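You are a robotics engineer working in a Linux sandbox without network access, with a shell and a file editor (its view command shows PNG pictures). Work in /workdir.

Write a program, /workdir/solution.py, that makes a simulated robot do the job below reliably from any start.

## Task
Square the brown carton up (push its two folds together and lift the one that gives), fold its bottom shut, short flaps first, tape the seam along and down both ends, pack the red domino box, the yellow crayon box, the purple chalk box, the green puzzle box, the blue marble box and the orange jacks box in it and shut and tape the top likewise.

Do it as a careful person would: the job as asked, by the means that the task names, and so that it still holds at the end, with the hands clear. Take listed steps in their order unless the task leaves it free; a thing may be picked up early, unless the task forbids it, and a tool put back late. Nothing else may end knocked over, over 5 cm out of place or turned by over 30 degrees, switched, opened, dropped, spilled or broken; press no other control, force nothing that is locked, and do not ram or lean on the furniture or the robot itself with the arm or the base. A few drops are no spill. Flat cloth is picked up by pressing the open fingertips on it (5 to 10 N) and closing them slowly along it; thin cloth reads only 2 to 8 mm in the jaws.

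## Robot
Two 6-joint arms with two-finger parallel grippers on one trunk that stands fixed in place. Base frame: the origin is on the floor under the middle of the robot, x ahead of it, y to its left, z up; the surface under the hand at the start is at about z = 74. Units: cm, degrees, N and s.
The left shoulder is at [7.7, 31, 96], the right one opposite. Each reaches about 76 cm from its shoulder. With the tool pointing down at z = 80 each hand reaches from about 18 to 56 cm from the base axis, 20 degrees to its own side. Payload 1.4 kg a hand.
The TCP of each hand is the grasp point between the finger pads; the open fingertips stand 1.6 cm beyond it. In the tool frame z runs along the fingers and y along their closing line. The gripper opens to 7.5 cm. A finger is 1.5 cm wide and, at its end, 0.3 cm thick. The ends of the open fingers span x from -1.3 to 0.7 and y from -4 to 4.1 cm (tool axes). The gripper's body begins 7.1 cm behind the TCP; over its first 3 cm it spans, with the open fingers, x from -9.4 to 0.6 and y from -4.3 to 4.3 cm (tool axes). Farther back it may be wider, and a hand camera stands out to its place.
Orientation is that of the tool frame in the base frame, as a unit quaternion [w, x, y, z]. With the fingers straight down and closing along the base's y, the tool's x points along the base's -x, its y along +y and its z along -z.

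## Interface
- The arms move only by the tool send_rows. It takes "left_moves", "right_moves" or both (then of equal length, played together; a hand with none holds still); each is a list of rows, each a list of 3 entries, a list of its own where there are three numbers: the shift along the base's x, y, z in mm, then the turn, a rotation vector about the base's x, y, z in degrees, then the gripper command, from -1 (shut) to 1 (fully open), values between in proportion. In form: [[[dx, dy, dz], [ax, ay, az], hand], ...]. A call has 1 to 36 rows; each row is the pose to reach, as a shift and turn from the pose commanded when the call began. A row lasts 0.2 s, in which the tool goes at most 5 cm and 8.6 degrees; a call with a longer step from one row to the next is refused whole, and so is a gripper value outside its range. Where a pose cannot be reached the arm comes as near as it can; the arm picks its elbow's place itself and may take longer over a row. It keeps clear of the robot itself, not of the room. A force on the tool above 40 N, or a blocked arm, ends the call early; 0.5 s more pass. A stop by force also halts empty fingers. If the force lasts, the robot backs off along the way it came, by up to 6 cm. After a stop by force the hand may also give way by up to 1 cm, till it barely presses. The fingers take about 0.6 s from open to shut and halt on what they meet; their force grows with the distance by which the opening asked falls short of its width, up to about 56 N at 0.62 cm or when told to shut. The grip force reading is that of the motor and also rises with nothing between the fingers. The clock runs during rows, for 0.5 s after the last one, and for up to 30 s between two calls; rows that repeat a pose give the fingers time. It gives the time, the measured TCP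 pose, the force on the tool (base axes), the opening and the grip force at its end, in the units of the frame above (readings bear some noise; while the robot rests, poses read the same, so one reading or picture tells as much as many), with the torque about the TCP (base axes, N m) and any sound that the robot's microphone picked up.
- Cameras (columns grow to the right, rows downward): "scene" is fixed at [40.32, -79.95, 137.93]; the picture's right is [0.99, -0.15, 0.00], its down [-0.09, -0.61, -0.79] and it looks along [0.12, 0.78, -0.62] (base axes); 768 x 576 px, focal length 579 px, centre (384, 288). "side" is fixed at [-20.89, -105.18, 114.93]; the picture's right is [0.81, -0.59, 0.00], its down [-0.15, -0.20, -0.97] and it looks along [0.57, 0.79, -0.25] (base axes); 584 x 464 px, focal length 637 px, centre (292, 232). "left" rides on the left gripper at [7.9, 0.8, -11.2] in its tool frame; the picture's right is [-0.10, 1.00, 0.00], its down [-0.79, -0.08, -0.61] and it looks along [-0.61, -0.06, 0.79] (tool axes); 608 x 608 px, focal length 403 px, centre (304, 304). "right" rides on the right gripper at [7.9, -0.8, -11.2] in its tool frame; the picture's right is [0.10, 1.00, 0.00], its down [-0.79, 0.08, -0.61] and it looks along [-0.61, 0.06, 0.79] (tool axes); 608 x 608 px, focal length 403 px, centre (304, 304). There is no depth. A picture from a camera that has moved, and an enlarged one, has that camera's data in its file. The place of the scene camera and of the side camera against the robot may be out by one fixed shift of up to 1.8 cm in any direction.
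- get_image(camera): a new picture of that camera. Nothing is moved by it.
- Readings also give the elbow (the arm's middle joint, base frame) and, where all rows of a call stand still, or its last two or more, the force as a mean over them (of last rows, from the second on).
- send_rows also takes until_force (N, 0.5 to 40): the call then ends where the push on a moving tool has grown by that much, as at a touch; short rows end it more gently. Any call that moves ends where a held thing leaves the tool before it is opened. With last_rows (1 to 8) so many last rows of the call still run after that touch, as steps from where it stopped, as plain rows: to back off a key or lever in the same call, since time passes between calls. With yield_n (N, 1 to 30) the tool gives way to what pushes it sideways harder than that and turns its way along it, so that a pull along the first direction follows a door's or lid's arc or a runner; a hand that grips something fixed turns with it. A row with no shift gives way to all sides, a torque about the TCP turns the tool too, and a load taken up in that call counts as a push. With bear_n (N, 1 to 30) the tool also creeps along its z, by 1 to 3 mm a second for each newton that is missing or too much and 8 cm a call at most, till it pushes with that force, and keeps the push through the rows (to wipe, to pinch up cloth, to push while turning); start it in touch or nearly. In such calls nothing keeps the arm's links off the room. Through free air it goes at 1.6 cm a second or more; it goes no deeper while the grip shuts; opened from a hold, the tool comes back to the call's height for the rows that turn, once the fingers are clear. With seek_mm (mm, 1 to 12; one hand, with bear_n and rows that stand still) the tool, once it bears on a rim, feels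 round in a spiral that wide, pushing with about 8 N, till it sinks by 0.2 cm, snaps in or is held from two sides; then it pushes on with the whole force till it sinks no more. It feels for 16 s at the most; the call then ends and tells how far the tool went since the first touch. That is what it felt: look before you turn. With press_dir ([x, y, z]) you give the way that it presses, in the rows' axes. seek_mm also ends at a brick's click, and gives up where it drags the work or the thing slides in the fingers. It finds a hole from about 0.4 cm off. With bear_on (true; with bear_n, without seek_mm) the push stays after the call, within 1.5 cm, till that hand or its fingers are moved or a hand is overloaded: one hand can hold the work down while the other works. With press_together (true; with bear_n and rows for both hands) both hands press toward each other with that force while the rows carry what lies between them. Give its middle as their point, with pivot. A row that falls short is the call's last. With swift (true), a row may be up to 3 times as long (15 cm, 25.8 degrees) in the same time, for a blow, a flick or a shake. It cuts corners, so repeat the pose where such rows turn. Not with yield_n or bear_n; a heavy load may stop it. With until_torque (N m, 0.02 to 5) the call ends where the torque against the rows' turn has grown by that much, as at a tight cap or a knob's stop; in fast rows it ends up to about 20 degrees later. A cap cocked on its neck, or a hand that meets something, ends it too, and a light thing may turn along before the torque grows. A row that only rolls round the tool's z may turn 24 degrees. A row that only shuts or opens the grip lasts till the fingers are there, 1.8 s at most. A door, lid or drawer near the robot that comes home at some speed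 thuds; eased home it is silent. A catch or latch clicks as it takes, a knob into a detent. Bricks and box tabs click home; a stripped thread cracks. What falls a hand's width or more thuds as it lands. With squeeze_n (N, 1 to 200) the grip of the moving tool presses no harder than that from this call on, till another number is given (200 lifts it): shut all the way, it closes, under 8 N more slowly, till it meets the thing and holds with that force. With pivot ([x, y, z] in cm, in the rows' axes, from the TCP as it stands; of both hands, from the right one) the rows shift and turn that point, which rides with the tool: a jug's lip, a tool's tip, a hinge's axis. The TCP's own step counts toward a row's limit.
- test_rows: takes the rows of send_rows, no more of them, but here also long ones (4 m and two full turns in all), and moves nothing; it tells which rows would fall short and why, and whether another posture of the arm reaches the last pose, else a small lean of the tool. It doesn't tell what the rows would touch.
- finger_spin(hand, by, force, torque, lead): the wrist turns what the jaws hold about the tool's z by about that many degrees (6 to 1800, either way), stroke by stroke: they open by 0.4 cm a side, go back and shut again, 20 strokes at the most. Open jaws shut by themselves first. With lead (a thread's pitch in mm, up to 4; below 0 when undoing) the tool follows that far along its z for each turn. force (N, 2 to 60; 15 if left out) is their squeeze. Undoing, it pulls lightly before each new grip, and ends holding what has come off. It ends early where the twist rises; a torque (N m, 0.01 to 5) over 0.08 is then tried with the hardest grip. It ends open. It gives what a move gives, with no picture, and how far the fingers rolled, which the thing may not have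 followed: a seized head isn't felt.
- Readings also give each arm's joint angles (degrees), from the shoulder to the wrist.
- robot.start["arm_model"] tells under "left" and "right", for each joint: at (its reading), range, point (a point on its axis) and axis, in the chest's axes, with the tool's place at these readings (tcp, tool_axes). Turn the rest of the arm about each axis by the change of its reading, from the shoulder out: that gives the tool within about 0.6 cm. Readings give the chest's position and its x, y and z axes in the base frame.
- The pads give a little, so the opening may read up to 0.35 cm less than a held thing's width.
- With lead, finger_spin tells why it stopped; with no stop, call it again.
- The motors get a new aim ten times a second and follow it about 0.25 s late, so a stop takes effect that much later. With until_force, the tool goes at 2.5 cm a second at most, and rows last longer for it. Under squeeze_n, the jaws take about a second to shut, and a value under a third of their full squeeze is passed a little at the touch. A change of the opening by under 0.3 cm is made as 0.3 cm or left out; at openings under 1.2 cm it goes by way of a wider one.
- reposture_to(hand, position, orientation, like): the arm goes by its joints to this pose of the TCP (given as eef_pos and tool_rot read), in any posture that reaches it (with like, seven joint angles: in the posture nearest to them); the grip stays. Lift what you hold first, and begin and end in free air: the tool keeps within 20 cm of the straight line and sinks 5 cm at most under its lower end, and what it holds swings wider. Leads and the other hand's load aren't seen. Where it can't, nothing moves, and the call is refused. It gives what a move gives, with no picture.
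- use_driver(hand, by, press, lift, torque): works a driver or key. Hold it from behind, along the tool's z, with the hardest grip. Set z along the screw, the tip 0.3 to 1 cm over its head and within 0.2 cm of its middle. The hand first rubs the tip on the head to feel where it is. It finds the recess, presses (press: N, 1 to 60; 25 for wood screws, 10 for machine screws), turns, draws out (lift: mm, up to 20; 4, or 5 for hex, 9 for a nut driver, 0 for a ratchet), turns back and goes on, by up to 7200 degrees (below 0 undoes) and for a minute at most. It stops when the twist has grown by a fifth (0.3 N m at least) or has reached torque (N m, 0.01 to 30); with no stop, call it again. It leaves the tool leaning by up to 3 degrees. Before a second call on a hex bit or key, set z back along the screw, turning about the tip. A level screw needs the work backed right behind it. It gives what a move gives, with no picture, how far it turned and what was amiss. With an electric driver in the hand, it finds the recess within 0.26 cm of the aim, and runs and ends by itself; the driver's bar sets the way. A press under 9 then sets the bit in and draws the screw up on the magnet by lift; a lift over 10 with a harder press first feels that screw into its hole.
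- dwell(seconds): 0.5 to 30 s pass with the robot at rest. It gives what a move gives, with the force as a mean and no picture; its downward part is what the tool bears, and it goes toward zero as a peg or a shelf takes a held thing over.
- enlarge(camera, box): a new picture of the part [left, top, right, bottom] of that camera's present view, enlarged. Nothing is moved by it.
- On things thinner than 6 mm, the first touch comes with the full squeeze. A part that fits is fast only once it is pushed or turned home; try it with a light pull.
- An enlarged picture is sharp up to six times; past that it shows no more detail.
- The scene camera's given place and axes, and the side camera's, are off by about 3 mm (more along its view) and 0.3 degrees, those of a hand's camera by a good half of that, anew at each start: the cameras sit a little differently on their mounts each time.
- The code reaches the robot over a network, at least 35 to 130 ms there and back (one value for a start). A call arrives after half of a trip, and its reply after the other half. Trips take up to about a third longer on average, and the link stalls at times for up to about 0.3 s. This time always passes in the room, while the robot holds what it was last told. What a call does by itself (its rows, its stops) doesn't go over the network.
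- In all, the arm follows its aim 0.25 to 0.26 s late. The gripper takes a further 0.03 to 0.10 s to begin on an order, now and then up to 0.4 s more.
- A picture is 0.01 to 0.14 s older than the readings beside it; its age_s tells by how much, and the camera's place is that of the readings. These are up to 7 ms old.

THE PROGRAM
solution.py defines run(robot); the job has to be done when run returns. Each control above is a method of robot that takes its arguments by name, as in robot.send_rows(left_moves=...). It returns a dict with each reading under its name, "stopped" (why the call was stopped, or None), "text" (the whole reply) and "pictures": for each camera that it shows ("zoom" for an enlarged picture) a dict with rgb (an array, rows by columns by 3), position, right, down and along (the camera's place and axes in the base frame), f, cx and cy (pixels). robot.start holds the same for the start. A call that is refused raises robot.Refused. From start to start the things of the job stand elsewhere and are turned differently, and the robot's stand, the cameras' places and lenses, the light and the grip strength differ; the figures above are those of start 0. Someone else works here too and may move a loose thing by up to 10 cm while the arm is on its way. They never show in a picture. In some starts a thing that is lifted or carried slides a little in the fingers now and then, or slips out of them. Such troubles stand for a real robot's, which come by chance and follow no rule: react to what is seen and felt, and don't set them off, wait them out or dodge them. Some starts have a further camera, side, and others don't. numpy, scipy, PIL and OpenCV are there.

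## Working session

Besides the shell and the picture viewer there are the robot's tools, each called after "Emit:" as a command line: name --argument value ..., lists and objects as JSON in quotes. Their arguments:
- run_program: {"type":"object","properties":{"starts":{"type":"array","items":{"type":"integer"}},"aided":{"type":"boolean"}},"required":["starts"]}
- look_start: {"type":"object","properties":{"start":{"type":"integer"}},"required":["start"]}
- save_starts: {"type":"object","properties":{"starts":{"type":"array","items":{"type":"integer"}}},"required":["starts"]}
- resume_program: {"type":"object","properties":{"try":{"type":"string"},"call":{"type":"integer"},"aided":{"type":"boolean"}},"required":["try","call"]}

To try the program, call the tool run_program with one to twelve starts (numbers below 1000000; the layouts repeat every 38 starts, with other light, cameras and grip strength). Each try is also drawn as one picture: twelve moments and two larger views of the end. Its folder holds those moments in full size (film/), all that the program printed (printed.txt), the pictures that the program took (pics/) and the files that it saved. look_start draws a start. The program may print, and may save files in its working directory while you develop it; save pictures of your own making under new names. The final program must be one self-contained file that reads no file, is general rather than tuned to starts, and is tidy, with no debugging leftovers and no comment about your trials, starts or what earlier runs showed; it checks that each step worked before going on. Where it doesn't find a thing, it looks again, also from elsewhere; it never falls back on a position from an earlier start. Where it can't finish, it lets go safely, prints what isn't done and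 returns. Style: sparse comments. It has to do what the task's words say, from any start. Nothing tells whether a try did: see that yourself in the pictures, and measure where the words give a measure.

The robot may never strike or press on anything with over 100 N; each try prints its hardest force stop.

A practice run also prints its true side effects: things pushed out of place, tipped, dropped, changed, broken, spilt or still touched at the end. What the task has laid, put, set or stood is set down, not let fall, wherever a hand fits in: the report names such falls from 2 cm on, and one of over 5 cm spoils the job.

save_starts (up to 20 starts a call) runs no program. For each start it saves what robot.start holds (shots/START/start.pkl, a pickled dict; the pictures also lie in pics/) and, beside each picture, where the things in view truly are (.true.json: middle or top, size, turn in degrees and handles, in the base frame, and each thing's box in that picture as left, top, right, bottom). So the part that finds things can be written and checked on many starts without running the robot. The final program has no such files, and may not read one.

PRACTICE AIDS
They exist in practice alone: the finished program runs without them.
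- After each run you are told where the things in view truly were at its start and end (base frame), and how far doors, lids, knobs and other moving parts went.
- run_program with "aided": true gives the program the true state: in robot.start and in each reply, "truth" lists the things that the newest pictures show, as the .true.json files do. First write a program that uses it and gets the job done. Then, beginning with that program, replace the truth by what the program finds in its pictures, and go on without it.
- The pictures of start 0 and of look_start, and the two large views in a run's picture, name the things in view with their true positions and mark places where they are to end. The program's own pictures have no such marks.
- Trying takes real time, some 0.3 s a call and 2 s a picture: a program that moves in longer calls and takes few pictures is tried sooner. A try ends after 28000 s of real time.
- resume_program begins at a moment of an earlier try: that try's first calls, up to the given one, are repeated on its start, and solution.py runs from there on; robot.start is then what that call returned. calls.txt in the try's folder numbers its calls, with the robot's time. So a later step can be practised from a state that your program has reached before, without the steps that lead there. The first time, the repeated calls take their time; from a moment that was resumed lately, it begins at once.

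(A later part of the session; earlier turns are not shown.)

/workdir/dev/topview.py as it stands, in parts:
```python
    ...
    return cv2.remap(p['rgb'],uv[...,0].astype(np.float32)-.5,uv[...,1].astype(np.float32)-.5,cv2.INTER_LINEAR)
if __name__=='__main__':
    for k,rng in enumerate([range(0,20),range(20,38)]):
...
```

```bash
cd /workdir; ls -R runs/004_start0; cat runs/004_start0/calls.txt; cut -c1-900 runs/004_start0/printed.txt | head -120
```

```text
runs/004_start0:
calls.txt
film
film.png
pics
printed.txt
solution.py

runs/004_start0/film:
00_0s.png
01_0s.png
02_0s.png
03_0s.png
04_0s.png
05_0s.png
06_4s.png
07_4s.png
08_4s.png
09_4s.png
10_4s.png
11_4s.png

runs/004_start0/pics:
000_left.json
000_left.png
000_right.json
000_right.png
000_scene.json
000_scene.png
000_side.json
000_side.png
001_zoom.json
001_zoom.png
002_zoom.json
002_zoom.png
003_zoom.json
003_zoom.png
004_zoom.json
004_zoom.png
005_zoom.json
005_zoom.png
006_zoom.json
006_zoom.png
007_zoom.json
007_zoom.png
008_zoom.json
008_zoom.png
009_zoom.json
009_zoom.png
011_right.json
011_right.png
014_right.json
014_right.png
1 0.1 s enlarge
2 0.1 s enlarge
3 0.2 s enlarge
4 0.3 s enlarge
5 0.3 s enlarge
6 0.4 s enlarge
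7 0.4 s enlarge
8 0.5 s enlarge
9 0.6 s enlarge
10 2.9 s send_rows
11 3.0 s get_image
12 3.0 s test_rows
13 4.2 s send_rows
14 4.2 s get_image
['Refused', 'start']
dict_keys(['stopped', 'text', 'clock', 'left_eef_pos', 'left_tool_rot', 'left_contact_force', 'left_wrist_torque', 'left_gripper_width', 'left_grasp_force', 'left_joint angles', 'left_elbow', 'right_eef_pos', 'right_tool_rot', 'right_contact_force', 'right_wrist_torque', 'right_gripper_width', 'right_grasp_force', 'right_joint angles', 'right_elbow', 'chest position', 'chest axes', 'truth', 'pictures', 'arm_model'])
{'name': 'brown carton', 'centre': [49.4, -17.4, 74.2], 'size': [22.0, 9.1, 0.4], 'yaw': -98.0, 'tilt': 0, 'foot_top_z': [74.0, 74.3]}
{'name': 'red domino box', 'centre': [37.5, 9.6, 75.7], 'size': [10.0, 4.8, 3.4], 'yaw': -49.0, 'tilt': 0, 'foot_top_z': [74.0, 77.4]}
{'name': 'brown carton inside', 'top': [45.4, -16.8, 81.8], 'size': [20.8, 13.8], 'yaw': -98.0}
{'name': 'yellow crayon box', 'centre': [51.6, 4.5, 75.1], 'size': [9.2, 5.2, 2.2], 'yaw': -126.0, 'tilt': 0, 'foot_top_z': [74.0, 76.2]}
{'name': 'purple chalk box', 'centre': [56.7, 30.0, 75.3], 'size': [8.5, 4.5, 2.6], 'yaw': 27.0, 'tilt': 0, 'foot_top_z': [74.0, 76.6]}
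{'name': 'green puzzle box', 'centre': [37.5, 21.0, 75.8], 'size': [7.5, 5.5, 3.6], 'yaw': -34.0, 'tilt': 0, 'foot_top_z': [74.0, 77.6]}
{'name': 'blue marble box', 'centre': [53.7, 18.2, 75.8], 'size': [7.0, 5.0, 3.6], 'yaw': -5.0, 'tilt': 0, 'foot_top_z': [74.0, 77.6]}
{'name': 'orange jacks box', 'centre': [64.0, 5.9, 75.5], 'size': [6.2, 4.4, 3.0], 'yaw': -16.0, 'tilt': 0, 'foot_top_z': [74.0, 77.0]}
{'name': 'brown carton left bottom flap', 'centre': [41.9, -12.7, 74.8], 'handles': [[38.7, -14.7, 74.9]], 'moves': 'turns', 'axis': [-0.14, -0.99, 0.03], 'pivot': [45.7, -13.3, 74.8], 'now': 0.0, 'shut_open': [90.0, 0.0]}
{'name': 'brown carton front bottom flap', 'centre': [41.1, -16.2, 74.2], 'handles': [[38.6, -12.2, 74.2]], 'moves': 'turns', 'axis': [0.14, 0.99, 0.0], 'pivot': [44.8, -16.7, 74.2], 'now': 0.0, 'shut_open': [90.0, 0.0]}
{'name': 'brown carton left wall', 'centre': [49.9, -13.9, 74.8], 'moves': 'turns', 'axis': [-0.99, 0.14, 0.0], 'pivot': [48.8, -21.3, 74.9], 'now': 2.0, 'shut_open': [90.0, 0.0]}
{'name': 'brown carton back bottom flap', 'centre': [38.9, -31.0, 75.1], 'handles': [[35.5, -34.1, 75.1]], 'moves': 'turns', 'axis': [-0.14, -0.99, 0.0], 'pivot': [42.7, -31.5, 75.1], 'now': 0.0, 'shut_open': [90.0, 0.0]}
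{'name': 'brown carton right bottom flap', 'centre': [38.8, -34.5, 74.4], 'handles': [[36.2, -31.7, 74.4]], 'moves': 'turns', 'axis': [0.14, 0.99, -0.03], 'pivot': [42.6, -35.1, 74.4], 'now': -0.0, 'shut_open': [90.0, 0.0]}
{'name': 'brown carton back wall', 'centre': [47.2, -32.2, 75.1], 'moves': 'turns', 'axis': [-0.99, 0.14, 0.0], 'pivot': [45.7, -43.1, 74.9], 'now': 178.0, 'shut_open': [90.0, 0.0]}
{'name': 'brown carton left top flap', 'centre': [57.8, -15.0, 74.8], 'handles': [[60.7, -15.4, 74.8]], 'moves': 'turns', 'axis': [0.14, 0.99, -0.03], 'pivot': [54.0, -14.5, 74.8], 'now': 0.0, 'shut_open': [90.0, 0.0]}
{'name': 'pink gift tray', 'centre': [50.0, 62.8, 76.5], 'size': [19.0, 33.6, 5.0], 'yaw': -90.0, 'tilt': 0, 'foot_top_z': [74.0, 79.0]}
scene [490, 140, 768, 480] 0.513970136642456 1.69 times; it has an f, cx and cy of its own {'position': array([ 40.32, -79.95, 137.93]), 'right': array([ 0.9881, -0.154 ,  0.    ]), 'down': array([-0.0947, -0.6078, -0.7884]), 'along': array([ 0.1214,  0.779 , -0.6152]), 'f': 981.0, 'cx': 117.5, 'cy': 250.7, 'age_s': 0.067, 'rgb': (576, 768, 3)}
scene [530, 150, 680, 300] 0.4242730140686035 3.84 times; it has an f, cx and cy of its own {'position': array([ 40.32, -79.95, 137.93]), 'right': array([ 0.9881, -0.154 ,  0.    ]), 'down': array([-0.0947, -0.6078, -0.7884]), 'along': array([ 0.1214,  0.779 , -0.6152]), 'f': 2223.5, 'cx': -464.6, 'cy': 529.9, 'age_s': 0.07, 'rgb': (576, 768, 3)}
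scene [620, 230, 768, 380] 0.3747560977935791 3.84 times; it has an f, cx and cy of its own {'position': array([ 40.32, -79.95, 137.93]), 'right': array([ 0.9881, -0.154 ,  0.    ]), 'down': array([-0.0947, -0.6078, -0.7884]), 'along': array([ 0.1214,  0.779 , -0.6152]), 'f': 2223.5, 'cx': -706.6, 'cy': 222.7, 'age_s': 0.064, 'rgb': (576, 768, 3)}
scene [490, 230, 640, 380] 0.3806905746459961 3.84 times; it has an f, cx and cy of its own {'position': array([ 40.32, -79.95, 137.93]), 'right': array([ 0.9881, -0.154 ,  0.    ]), 'down': array([-0.0947, -0.6078, -0.7884]), 'along': array([ 0.1214,  0.779 , -0.6152]), 'f': 2223.5, 'cx': -311.0, 'cy': 222.7, 'age_s': 0.091, 'rgb': (576, 768, 3)}
scene [540, 310, 690, 460] 0.43894362449645996 3.84 times; it has an f, cx and cy of its own {'position': array([ 40.32, -79.95, 137.93]), 'right': array([ 0.9881, -0.154 ,  0.    ]), 'down': array([-0.0947, -0.6078, -0.7884]), 'along': array([ 0.1214,  0.779 , -0.6152]), 'f': 2223.5, 'cx': -503.0, 'cy': -84.5, 'age_s': 0.084, 'rgb': (576, 768, 3)}
side [370, 130, 580, 310] 0.2856941223144531 2.58 times; it has an f, cx and cy of its own {'position': array([ -20.89, -105.18,  114.93]), 'right': array([ 0.8107, -0.5855,  0.    ]), 'down': array([-0.1453, -0.2013, -0.9687]), 'along': array([ 0.5671,  0.7853, -0.2483]), 'f': 1643.1, 'cx': -168.7, 'cy': 262.9, 'age_s': 0.095, 'rgb': (464, 584, 3)}
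side [460, 280, 584, 400] 0.2678520679473877 3.87 times; it has an f, cx and cy of its own {'position': array([ -20.89, -105.18,  114.93]), 'right': array([ 0.8107, -0.5855,  0.    ]), 'down': array([-0.1453, -0.2013, -0.9687]), 'along': array([ 0.5671,  0.7853, -0.2483]), 'f': 2464.7, 'cx': -545.1, 'cy': -185.6, 'age_s': 0.088, 'rgb': (464, 584, 3)}
scene [170, 0, 340, 250] 0.4487600326538086 2.30 times; it has an f, cx and cy of its own {'position': array([ 40.32, -79.95, 137.93]), 'right': array([ 0.9881, -0.154 ,  0.    ]), 'down': array([-0.0947, -0.6078, -0.7884]), 'along': array([ 0.1214,  0.779 , -0.6152]), 'f': 1334.1, 'cx': 681.2, 'cy': 663.6, 'age_s': 0.088, 'rgb': (576, 768, 3)}
side [150, 20, 300, 190] 0.26569223403930664 2.73 times; it has an f, cx and cy of its own {'position': array([ -20.89, -105.18,  114.93]), 'right': array([ 0.8107, -0.5855,  0.    ]), 'down': array([-0.1453, -0.2013, -0.9687]), 'along': array([ 0.5671,  0.7853, -0.2483]), 'f': 1739.8, 'cx': 474.9, 'cy': 578.6, 'age_s': 0.076, 'rgb': (464, 584, 3)}
clock: 2.9
left_eef_pos: [27.06, 45.41, 98.9]
left_tool_rot: [-0.006, -0.003, 1.0, 0.003]
left_contact_force: [-0.2, 0.2, 0.6]
left_wrist_torque: [0.01, 0.0, -0.01]
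left_gripper_width: 7.5
left_grasp_force: 0.1
left_joint angles: [-30.9, 6.0, 0.0, 96.4, 78.1, 90.6, -30.4]
left_elbow: [10.11, 32.38, 122.29]
right_eef_pos: [30.85, -36.05, 103.14]
right_tool_rot: [0.004, 0.003, 1.0, 0.0]
right_contact_force: [-4.2, 1.9, -2.8]
right_wrist_torque: [-0.07, -0.06, -0.07]
right_gripper_width: 7.5
right_grasp_force: 0.0
right_joint angles: [-11.8, 6.4, 0.0, 86.0, 87.1, 89.9, -11.5]
right_elbow: [10.91, -31.0, 122.21]
right hand out of reach, approached as far as the arm can: row 9 (row 9: joint 4 at its end (1 is at the shoulder); short by 3.1 cm and 0.0 degrees)
right joints allow a turn about the tool's z of: [140.0, -110.0]
chest position: [0.0, -0.01, 96.0]
chest axes: [[1.0, 0.0, 0.0], [0.0, 1.0, 0.0], [0.0, 0.0, 1.0]] dict_keys(['stopped', 'text', 'clock', 'left_eef_pos', 'left_tool_rot', 'left_contact_force', 'left_wrist_torque', 'left_gripper_width', 'left_grasp_force', 'left_joint angles', 'left_elbow', 'right_eef_pos', 'right_tool_rot', 'right_contact_force', 'right_wrist_torque', 'right_gripper_width', 'right_grasp_force', 'right_joint angles', 'right_elbow', 'right hand out of reach, approached as far as the arm can', "right joints allow a turn about the tool's z of", 'chest position', 'chest axes', 'truth', 'pictures']) dict_keys([])
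taken dict_keys(['stopped', 'text', 'taken', 'truth', 'pictures']) dict_keys(['right'])
{'stopped': None, 'text': 'right hand would fall short: row 1 (row 1: joint 4 at its end (1 is at the shoulder); short by 58.7 cm and 0.0 degrees; no clear posture reaches the last pose from here)', 'right hand would fall short': 'row 1 (row 1: joint 4 at its end (1 is at the shoulder); short by 58.7 cm and 0.0 degrees; no clear posture reaches the last pose from here)', 'truth': [{'name': 'red domino box', 'centre': [37.5, 9.6, 75.7], 'size': [10.0, 4.8, 3.4], 'yaw': -49.0, 'tilt': 0, 'foot_top_z': [74.0, 77.4]}, {'name': 'brown carton inside', 'top': [45.4, -16.8, 81.8], 'size': [20.8, 13.8], 'yaw': -98.0}, {'name': 'yellow crayon box', 'centre': [51.6, 4.5, 75.1], 'size': [9.2, 5.2, 2.2], 'yaw': -126.0, 'tilt': 0, 'foot_top_z': [74.0, 76.2]}, {'name': 'purple chalk box', 'centre': [56.7, 30.0, 75.3], 'size': [8.5, 4.5, 2.6], 'yaw': 27.0, 'tilt': 0, 'foot_top_z': [74.0, 76.6]}, {'name'
{'name': 'red domino box', 'centre': [37.5, 9.6, 75.7], 'size': [10.0, 4.8, 3.4], 'yaw': -49.0, 'tilt': 0, 'foot_top_z': [74.0, 77.4]}
{'name': 'brown carton inside', 'top': [45.4, -16.8, 81.8], 'size': [20.8, 13.8], 'yaw': -98.0}
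{'name': 'yellow crayon box', 'centre': [51.6, 4.5, 75.1], 'size': [9.2, 5.2, 2.2], 'yaw': -126.0, 'tilt': 0, 'foot_top_z': [74.0, 76.2]}
{'name': 'purple chalk box', 'centre': [56.7, 30.0, 75.3], 'size': [8.5, 4.5, 2.6], 'yaw': 27.0, 'tilt': 0, 'foot_top_z': [74.0, 76.6]}
{'name': 'green puzzle box', 'centre': [37.5, 21.0, 75.8], 'size': [7.5, 5.5, 3.6], 'yaw': -34.0, 'tilt': 0, 'foot_top_z': [74.0, 77.6]}
{'name': 'blue marble box', 'centre': [53.7, 18.2, 75.8], 'size': [7.0, 5.0, 3.6], 'yaw': -5.0, 'tilt': 0, 'foot_top_z': [74.0, 77.6]}
{'name': 'orange jacks box', 'centre': [64.0, 5.9, 75.5], 'size': [6.2, 4.4, 3.0], 'yaw': -16.0, 'tilt': 0, 'foot_top_z': [74.0, 77.0]}
{'name': 'brown carton back bottom flap', 'centre': [38.9, -31.0, 75.1], 'handles': [[35.5, -34.1, 75.1]], 'moves': 'turns', 'axis': [-0.14, -0.99, 0.0], 'pivot': [42.7, -31.5, 75.1], 'now': 0.0, 'shut_open': [90.0, 0.0]}
{'name': 'brown carton right bottom flap', 'centre': [38.8, -34.5, 74.4], 'handles': [[36.2, -31.7, 74.4]], 'moves': 'turns', 'axis': [0.14, 0.99, -0.03], 'pivot': [42.6, -35.1, 74.4], 'now': -0.0, 'shut_open': [90.0, 0.0]}
{'name': 'brown carton back wall', 'centre': [47.2, -32.2, 75.1], 'moves': 'turns', 'axis': [-0.99, 0.14, 0.0], 'pivot': [45.7, -43.1, 74.9], 'now': 178.0, 'shut_open': [90.0, 0.0]}
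{'name': 'brown carton right wall', 'centre': [46.7, -35.7, 74.4], 'moves': 'turns', 'axis': [-0.99, 0.14, 0.0], 'pivot': [47.8, -28.2, 74.3], 'now': 2.0, 'shut_open': [90.0, 0.0]}
{'name': 'brown carton right top flap', 'centre': [54.6, -36.8, 74.4], 'handles': [[57.6, -37.2, 74.4]], 'moves': 'turns', 'axis': [-0.14, -0.99, 0.03], 'pivot': [50.9, -36.3, 74.4], 'now': -0.0, 'shut_open': [90.0, 0.0]}
{'name': 'brown carton back top flap', 'centre': [55.5, -33.4, 75.1], 'handles': [[58.5, -33.8, 75.1]], 'moves': 'turns', 'axis': [0.14, 0.99, 0.0], 'pivot': [51.7, -32.8, 75.1], 'now': 0.0, 'shut_open': [90.0, 0.0]}
{'name': 'brown carton front bottom flap', 'centre': [41.1, -16.2, 74.2], 'handles': [[38.6, -12.2, 74.2]], 'moves': 'turns', 'axis': [0.14, 0.99, 0.0], 'pivot': [44.8, -16.7, 74.2], 'now': 0.0, 'shut_open': [90.0, 0.0]}
{'name': 'pink gift tray', 'centre': [50.0, 62.8, 76.5], 'size': [19.0, 33.6, 5.0], 'yaw': -90.0, 'tilt': 0, 'foot_top_z': [74.0, 79.0]}
{'name': 'brown carton left bottom flap', 'centre': [41.9, -12.7, 74.8], 'handles': [[38.7, -14.7, 74.9]], 'moves': 'turns', 'axis': [-0.14, -0.99, 0.03], 'pivot': [45.7, -13.3, 74.8], 'now': 0.0, 'shut_open': [90.0, 0.0]}
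```

View /workdir/runs/004_start0/film.png

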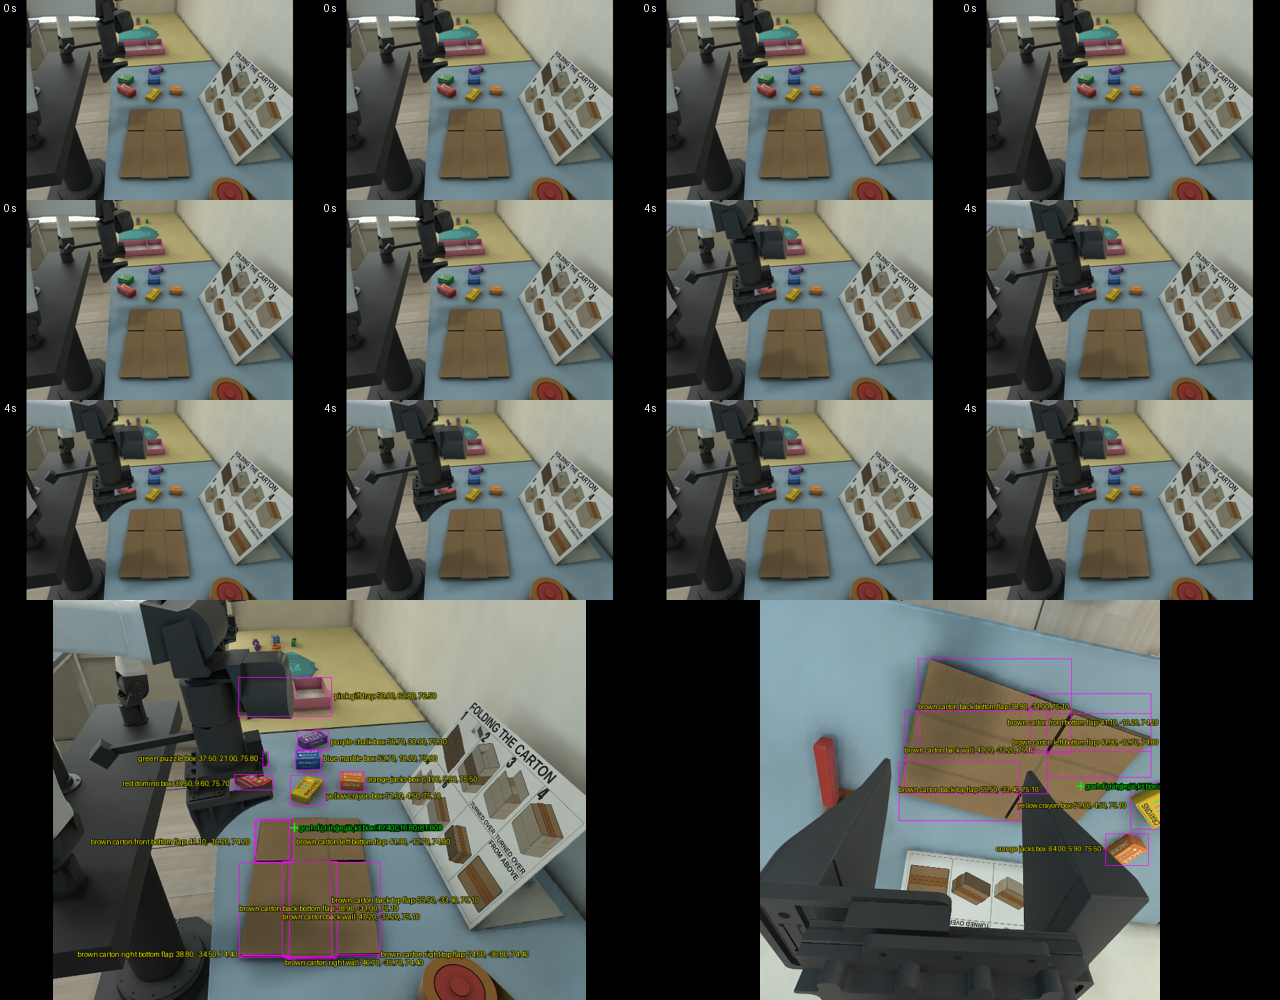

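```bash
cd /workdir; cat > dev/mont.py <<'E'
import sys, cv2, numpy as np, os
def mont(files,out,cols=3,w=640,h=480):
    rows=(len(files)+cols-1)//cols
    W=np.zeros((rows*h,cols*w,3),np.uint8)
    for i,f in enumerate(files):
        im=cv2.imread(f)
        s=min(w/im.shape[1],h/im.shape[0])
        im=cv2.resize(im,(int(im.shape[1]*s),int(im.shape[0]*s)),interpolation=cv2.INTER_AREA if s<1 else cv2.INTER_CUBIC)
        cv2.putText(im,os.path.basename(f)[:-4],(4,16),0,0.5,(0,0,0),3);cv2.putText(im,os.path.basename(f)[:-4],(4,16),0,0.5,(0,255,255),1)
        W[(i//cols)*h:(i//cols)*h+im.shape[0],(i%cols)*w:(i%cols)*w+im.shape[1]]=im
    cv2.imwrite(out,W)
if __name__=='__main__':
    out=sys.argv[1]; cols=int(sys.argv[2]); w=int(sys.argv[3]); mont(sys.argv[4:],out,cols,w,int(w*.75))
E
python3 dev/mont.py pics/a.png 3 640 runs/004_start0/pics/00[1-9]_zoom.png
```

```text
(no output)
```

View /workdir/pics/a.png

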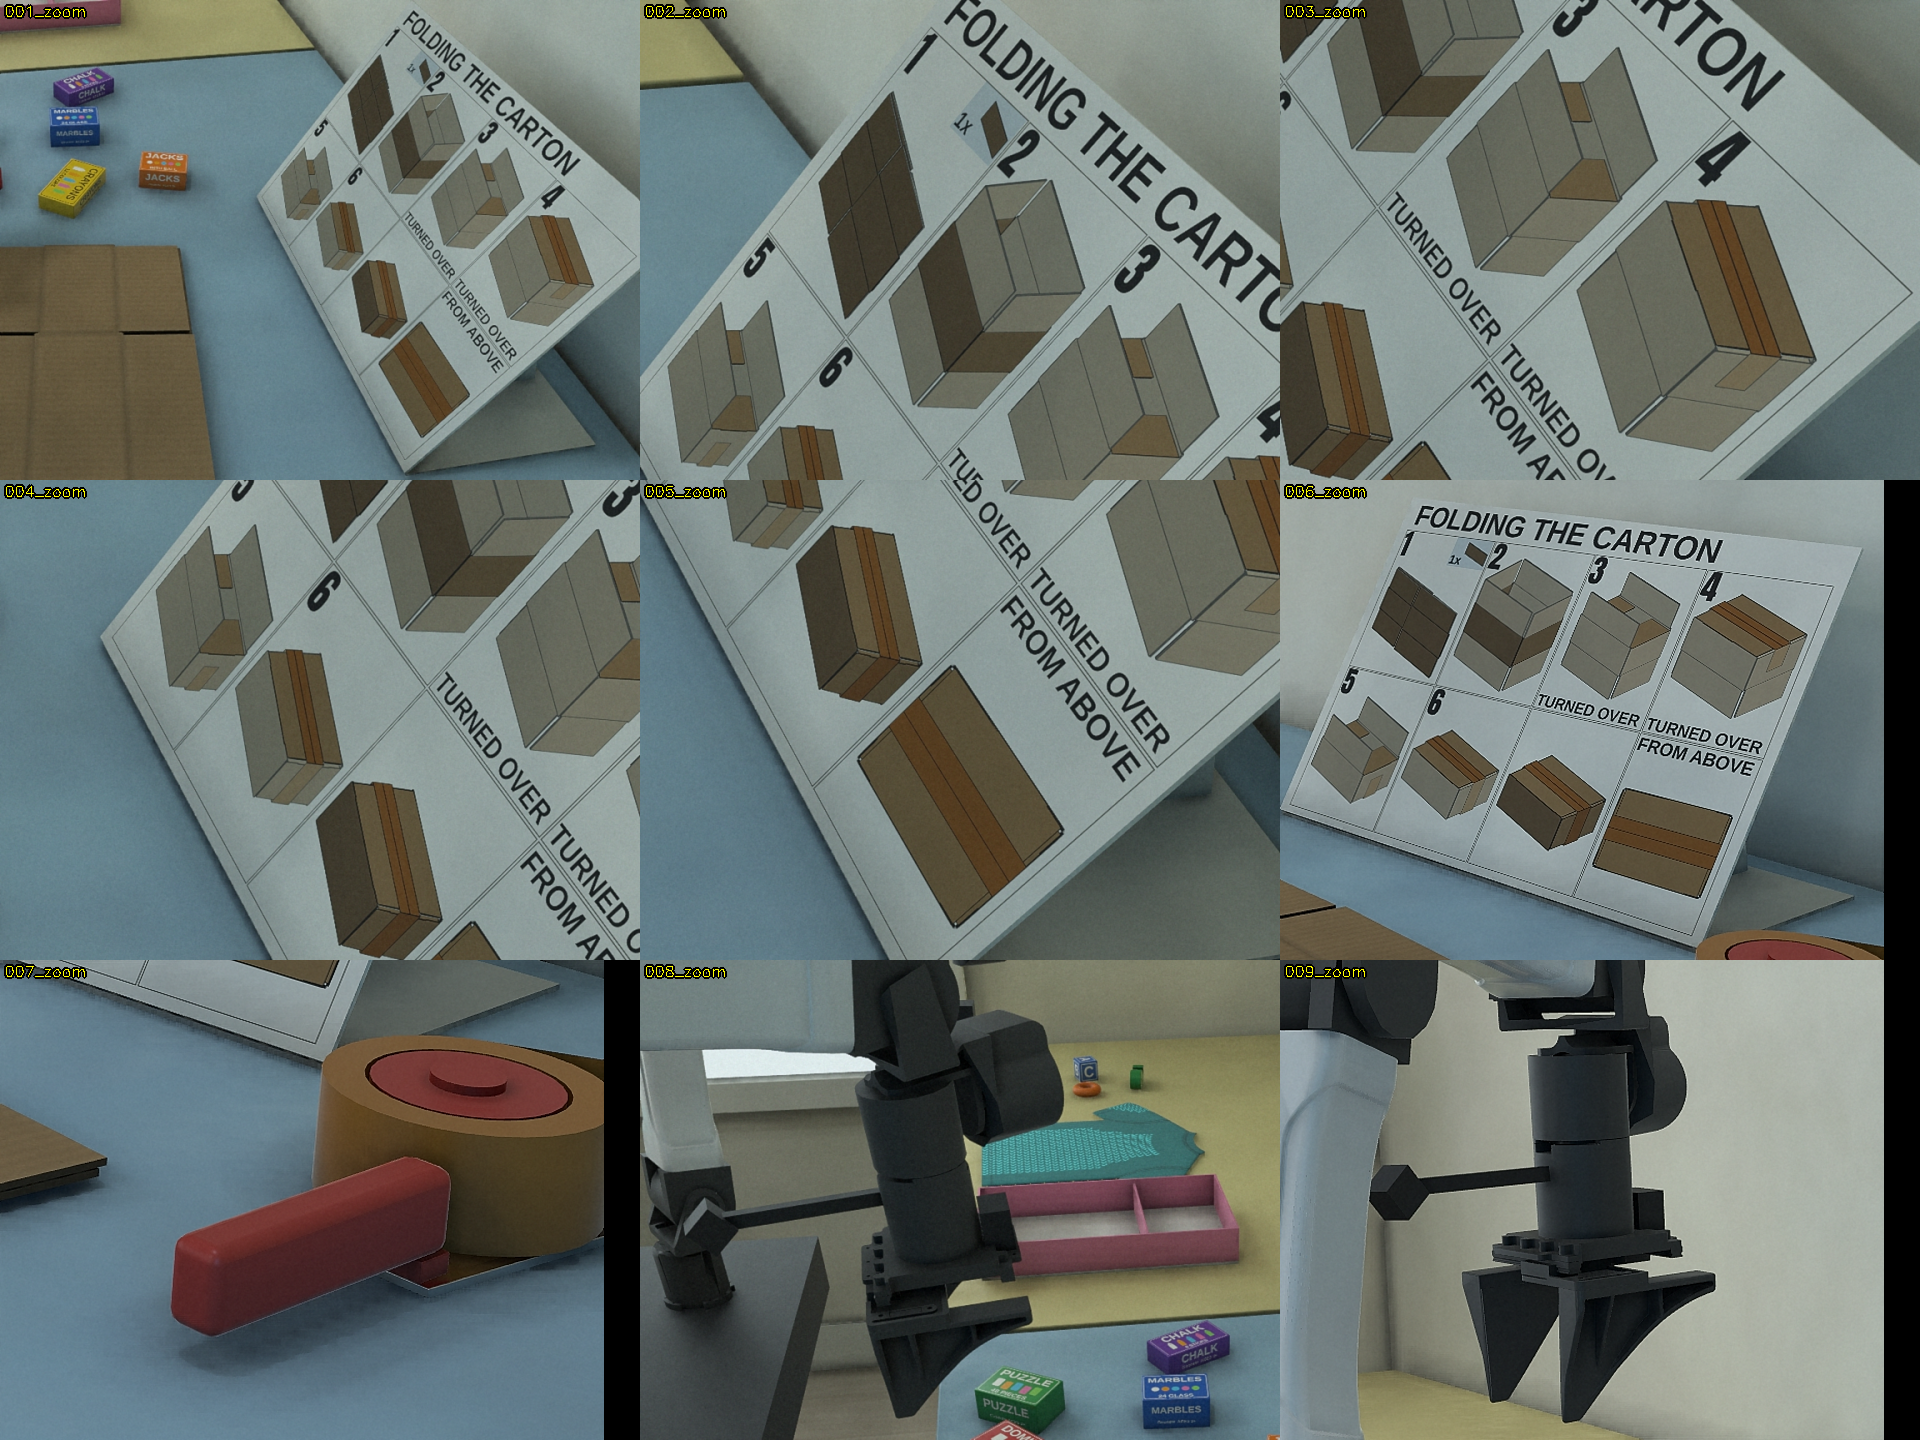

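```bash
cd /workdir; cat > solution.py <<'E'
import numpy as np, time, sys, os, cv2
def proj(p,P):
    d=np.asarray(P,float)-np.asarray(p['position'])
    z=d@np.asarray(p['along'])
    return np.stack([p['cx']+p['f']*(d@np.asarray(p['right']))/z, p['cy']+p['f']*(d@np.asarray(p['down']))/z],-1)
def run(robot):
    print(os.getcwd(), os.listdir('.'), sys.version, os.cpu_count())
    robot.send_rows(right_moves=[[[-5*i,10*i,3*i],[0,0,0],1] for i in range(1,11)])
    for cam in ('scene','side'):
        p=robot.start['pictures'][cam]
        uv=proj(p,[[x,y,z] for x in (30,72) for y in (-38,-72) for z in (74,80)])
        H,W=p['rgb'].shape[:2]
        box=[max(0,uv[:,0].min()),max(0,uv[:,1].min()),min(W,uv[:,0].max()),min(H,uv[:,1].max())]
        try: robot.enlarge(camera=cam,box=[int(b) for b in box])
        except Exception as e: print(e)
E
```

```text
(no output)
```

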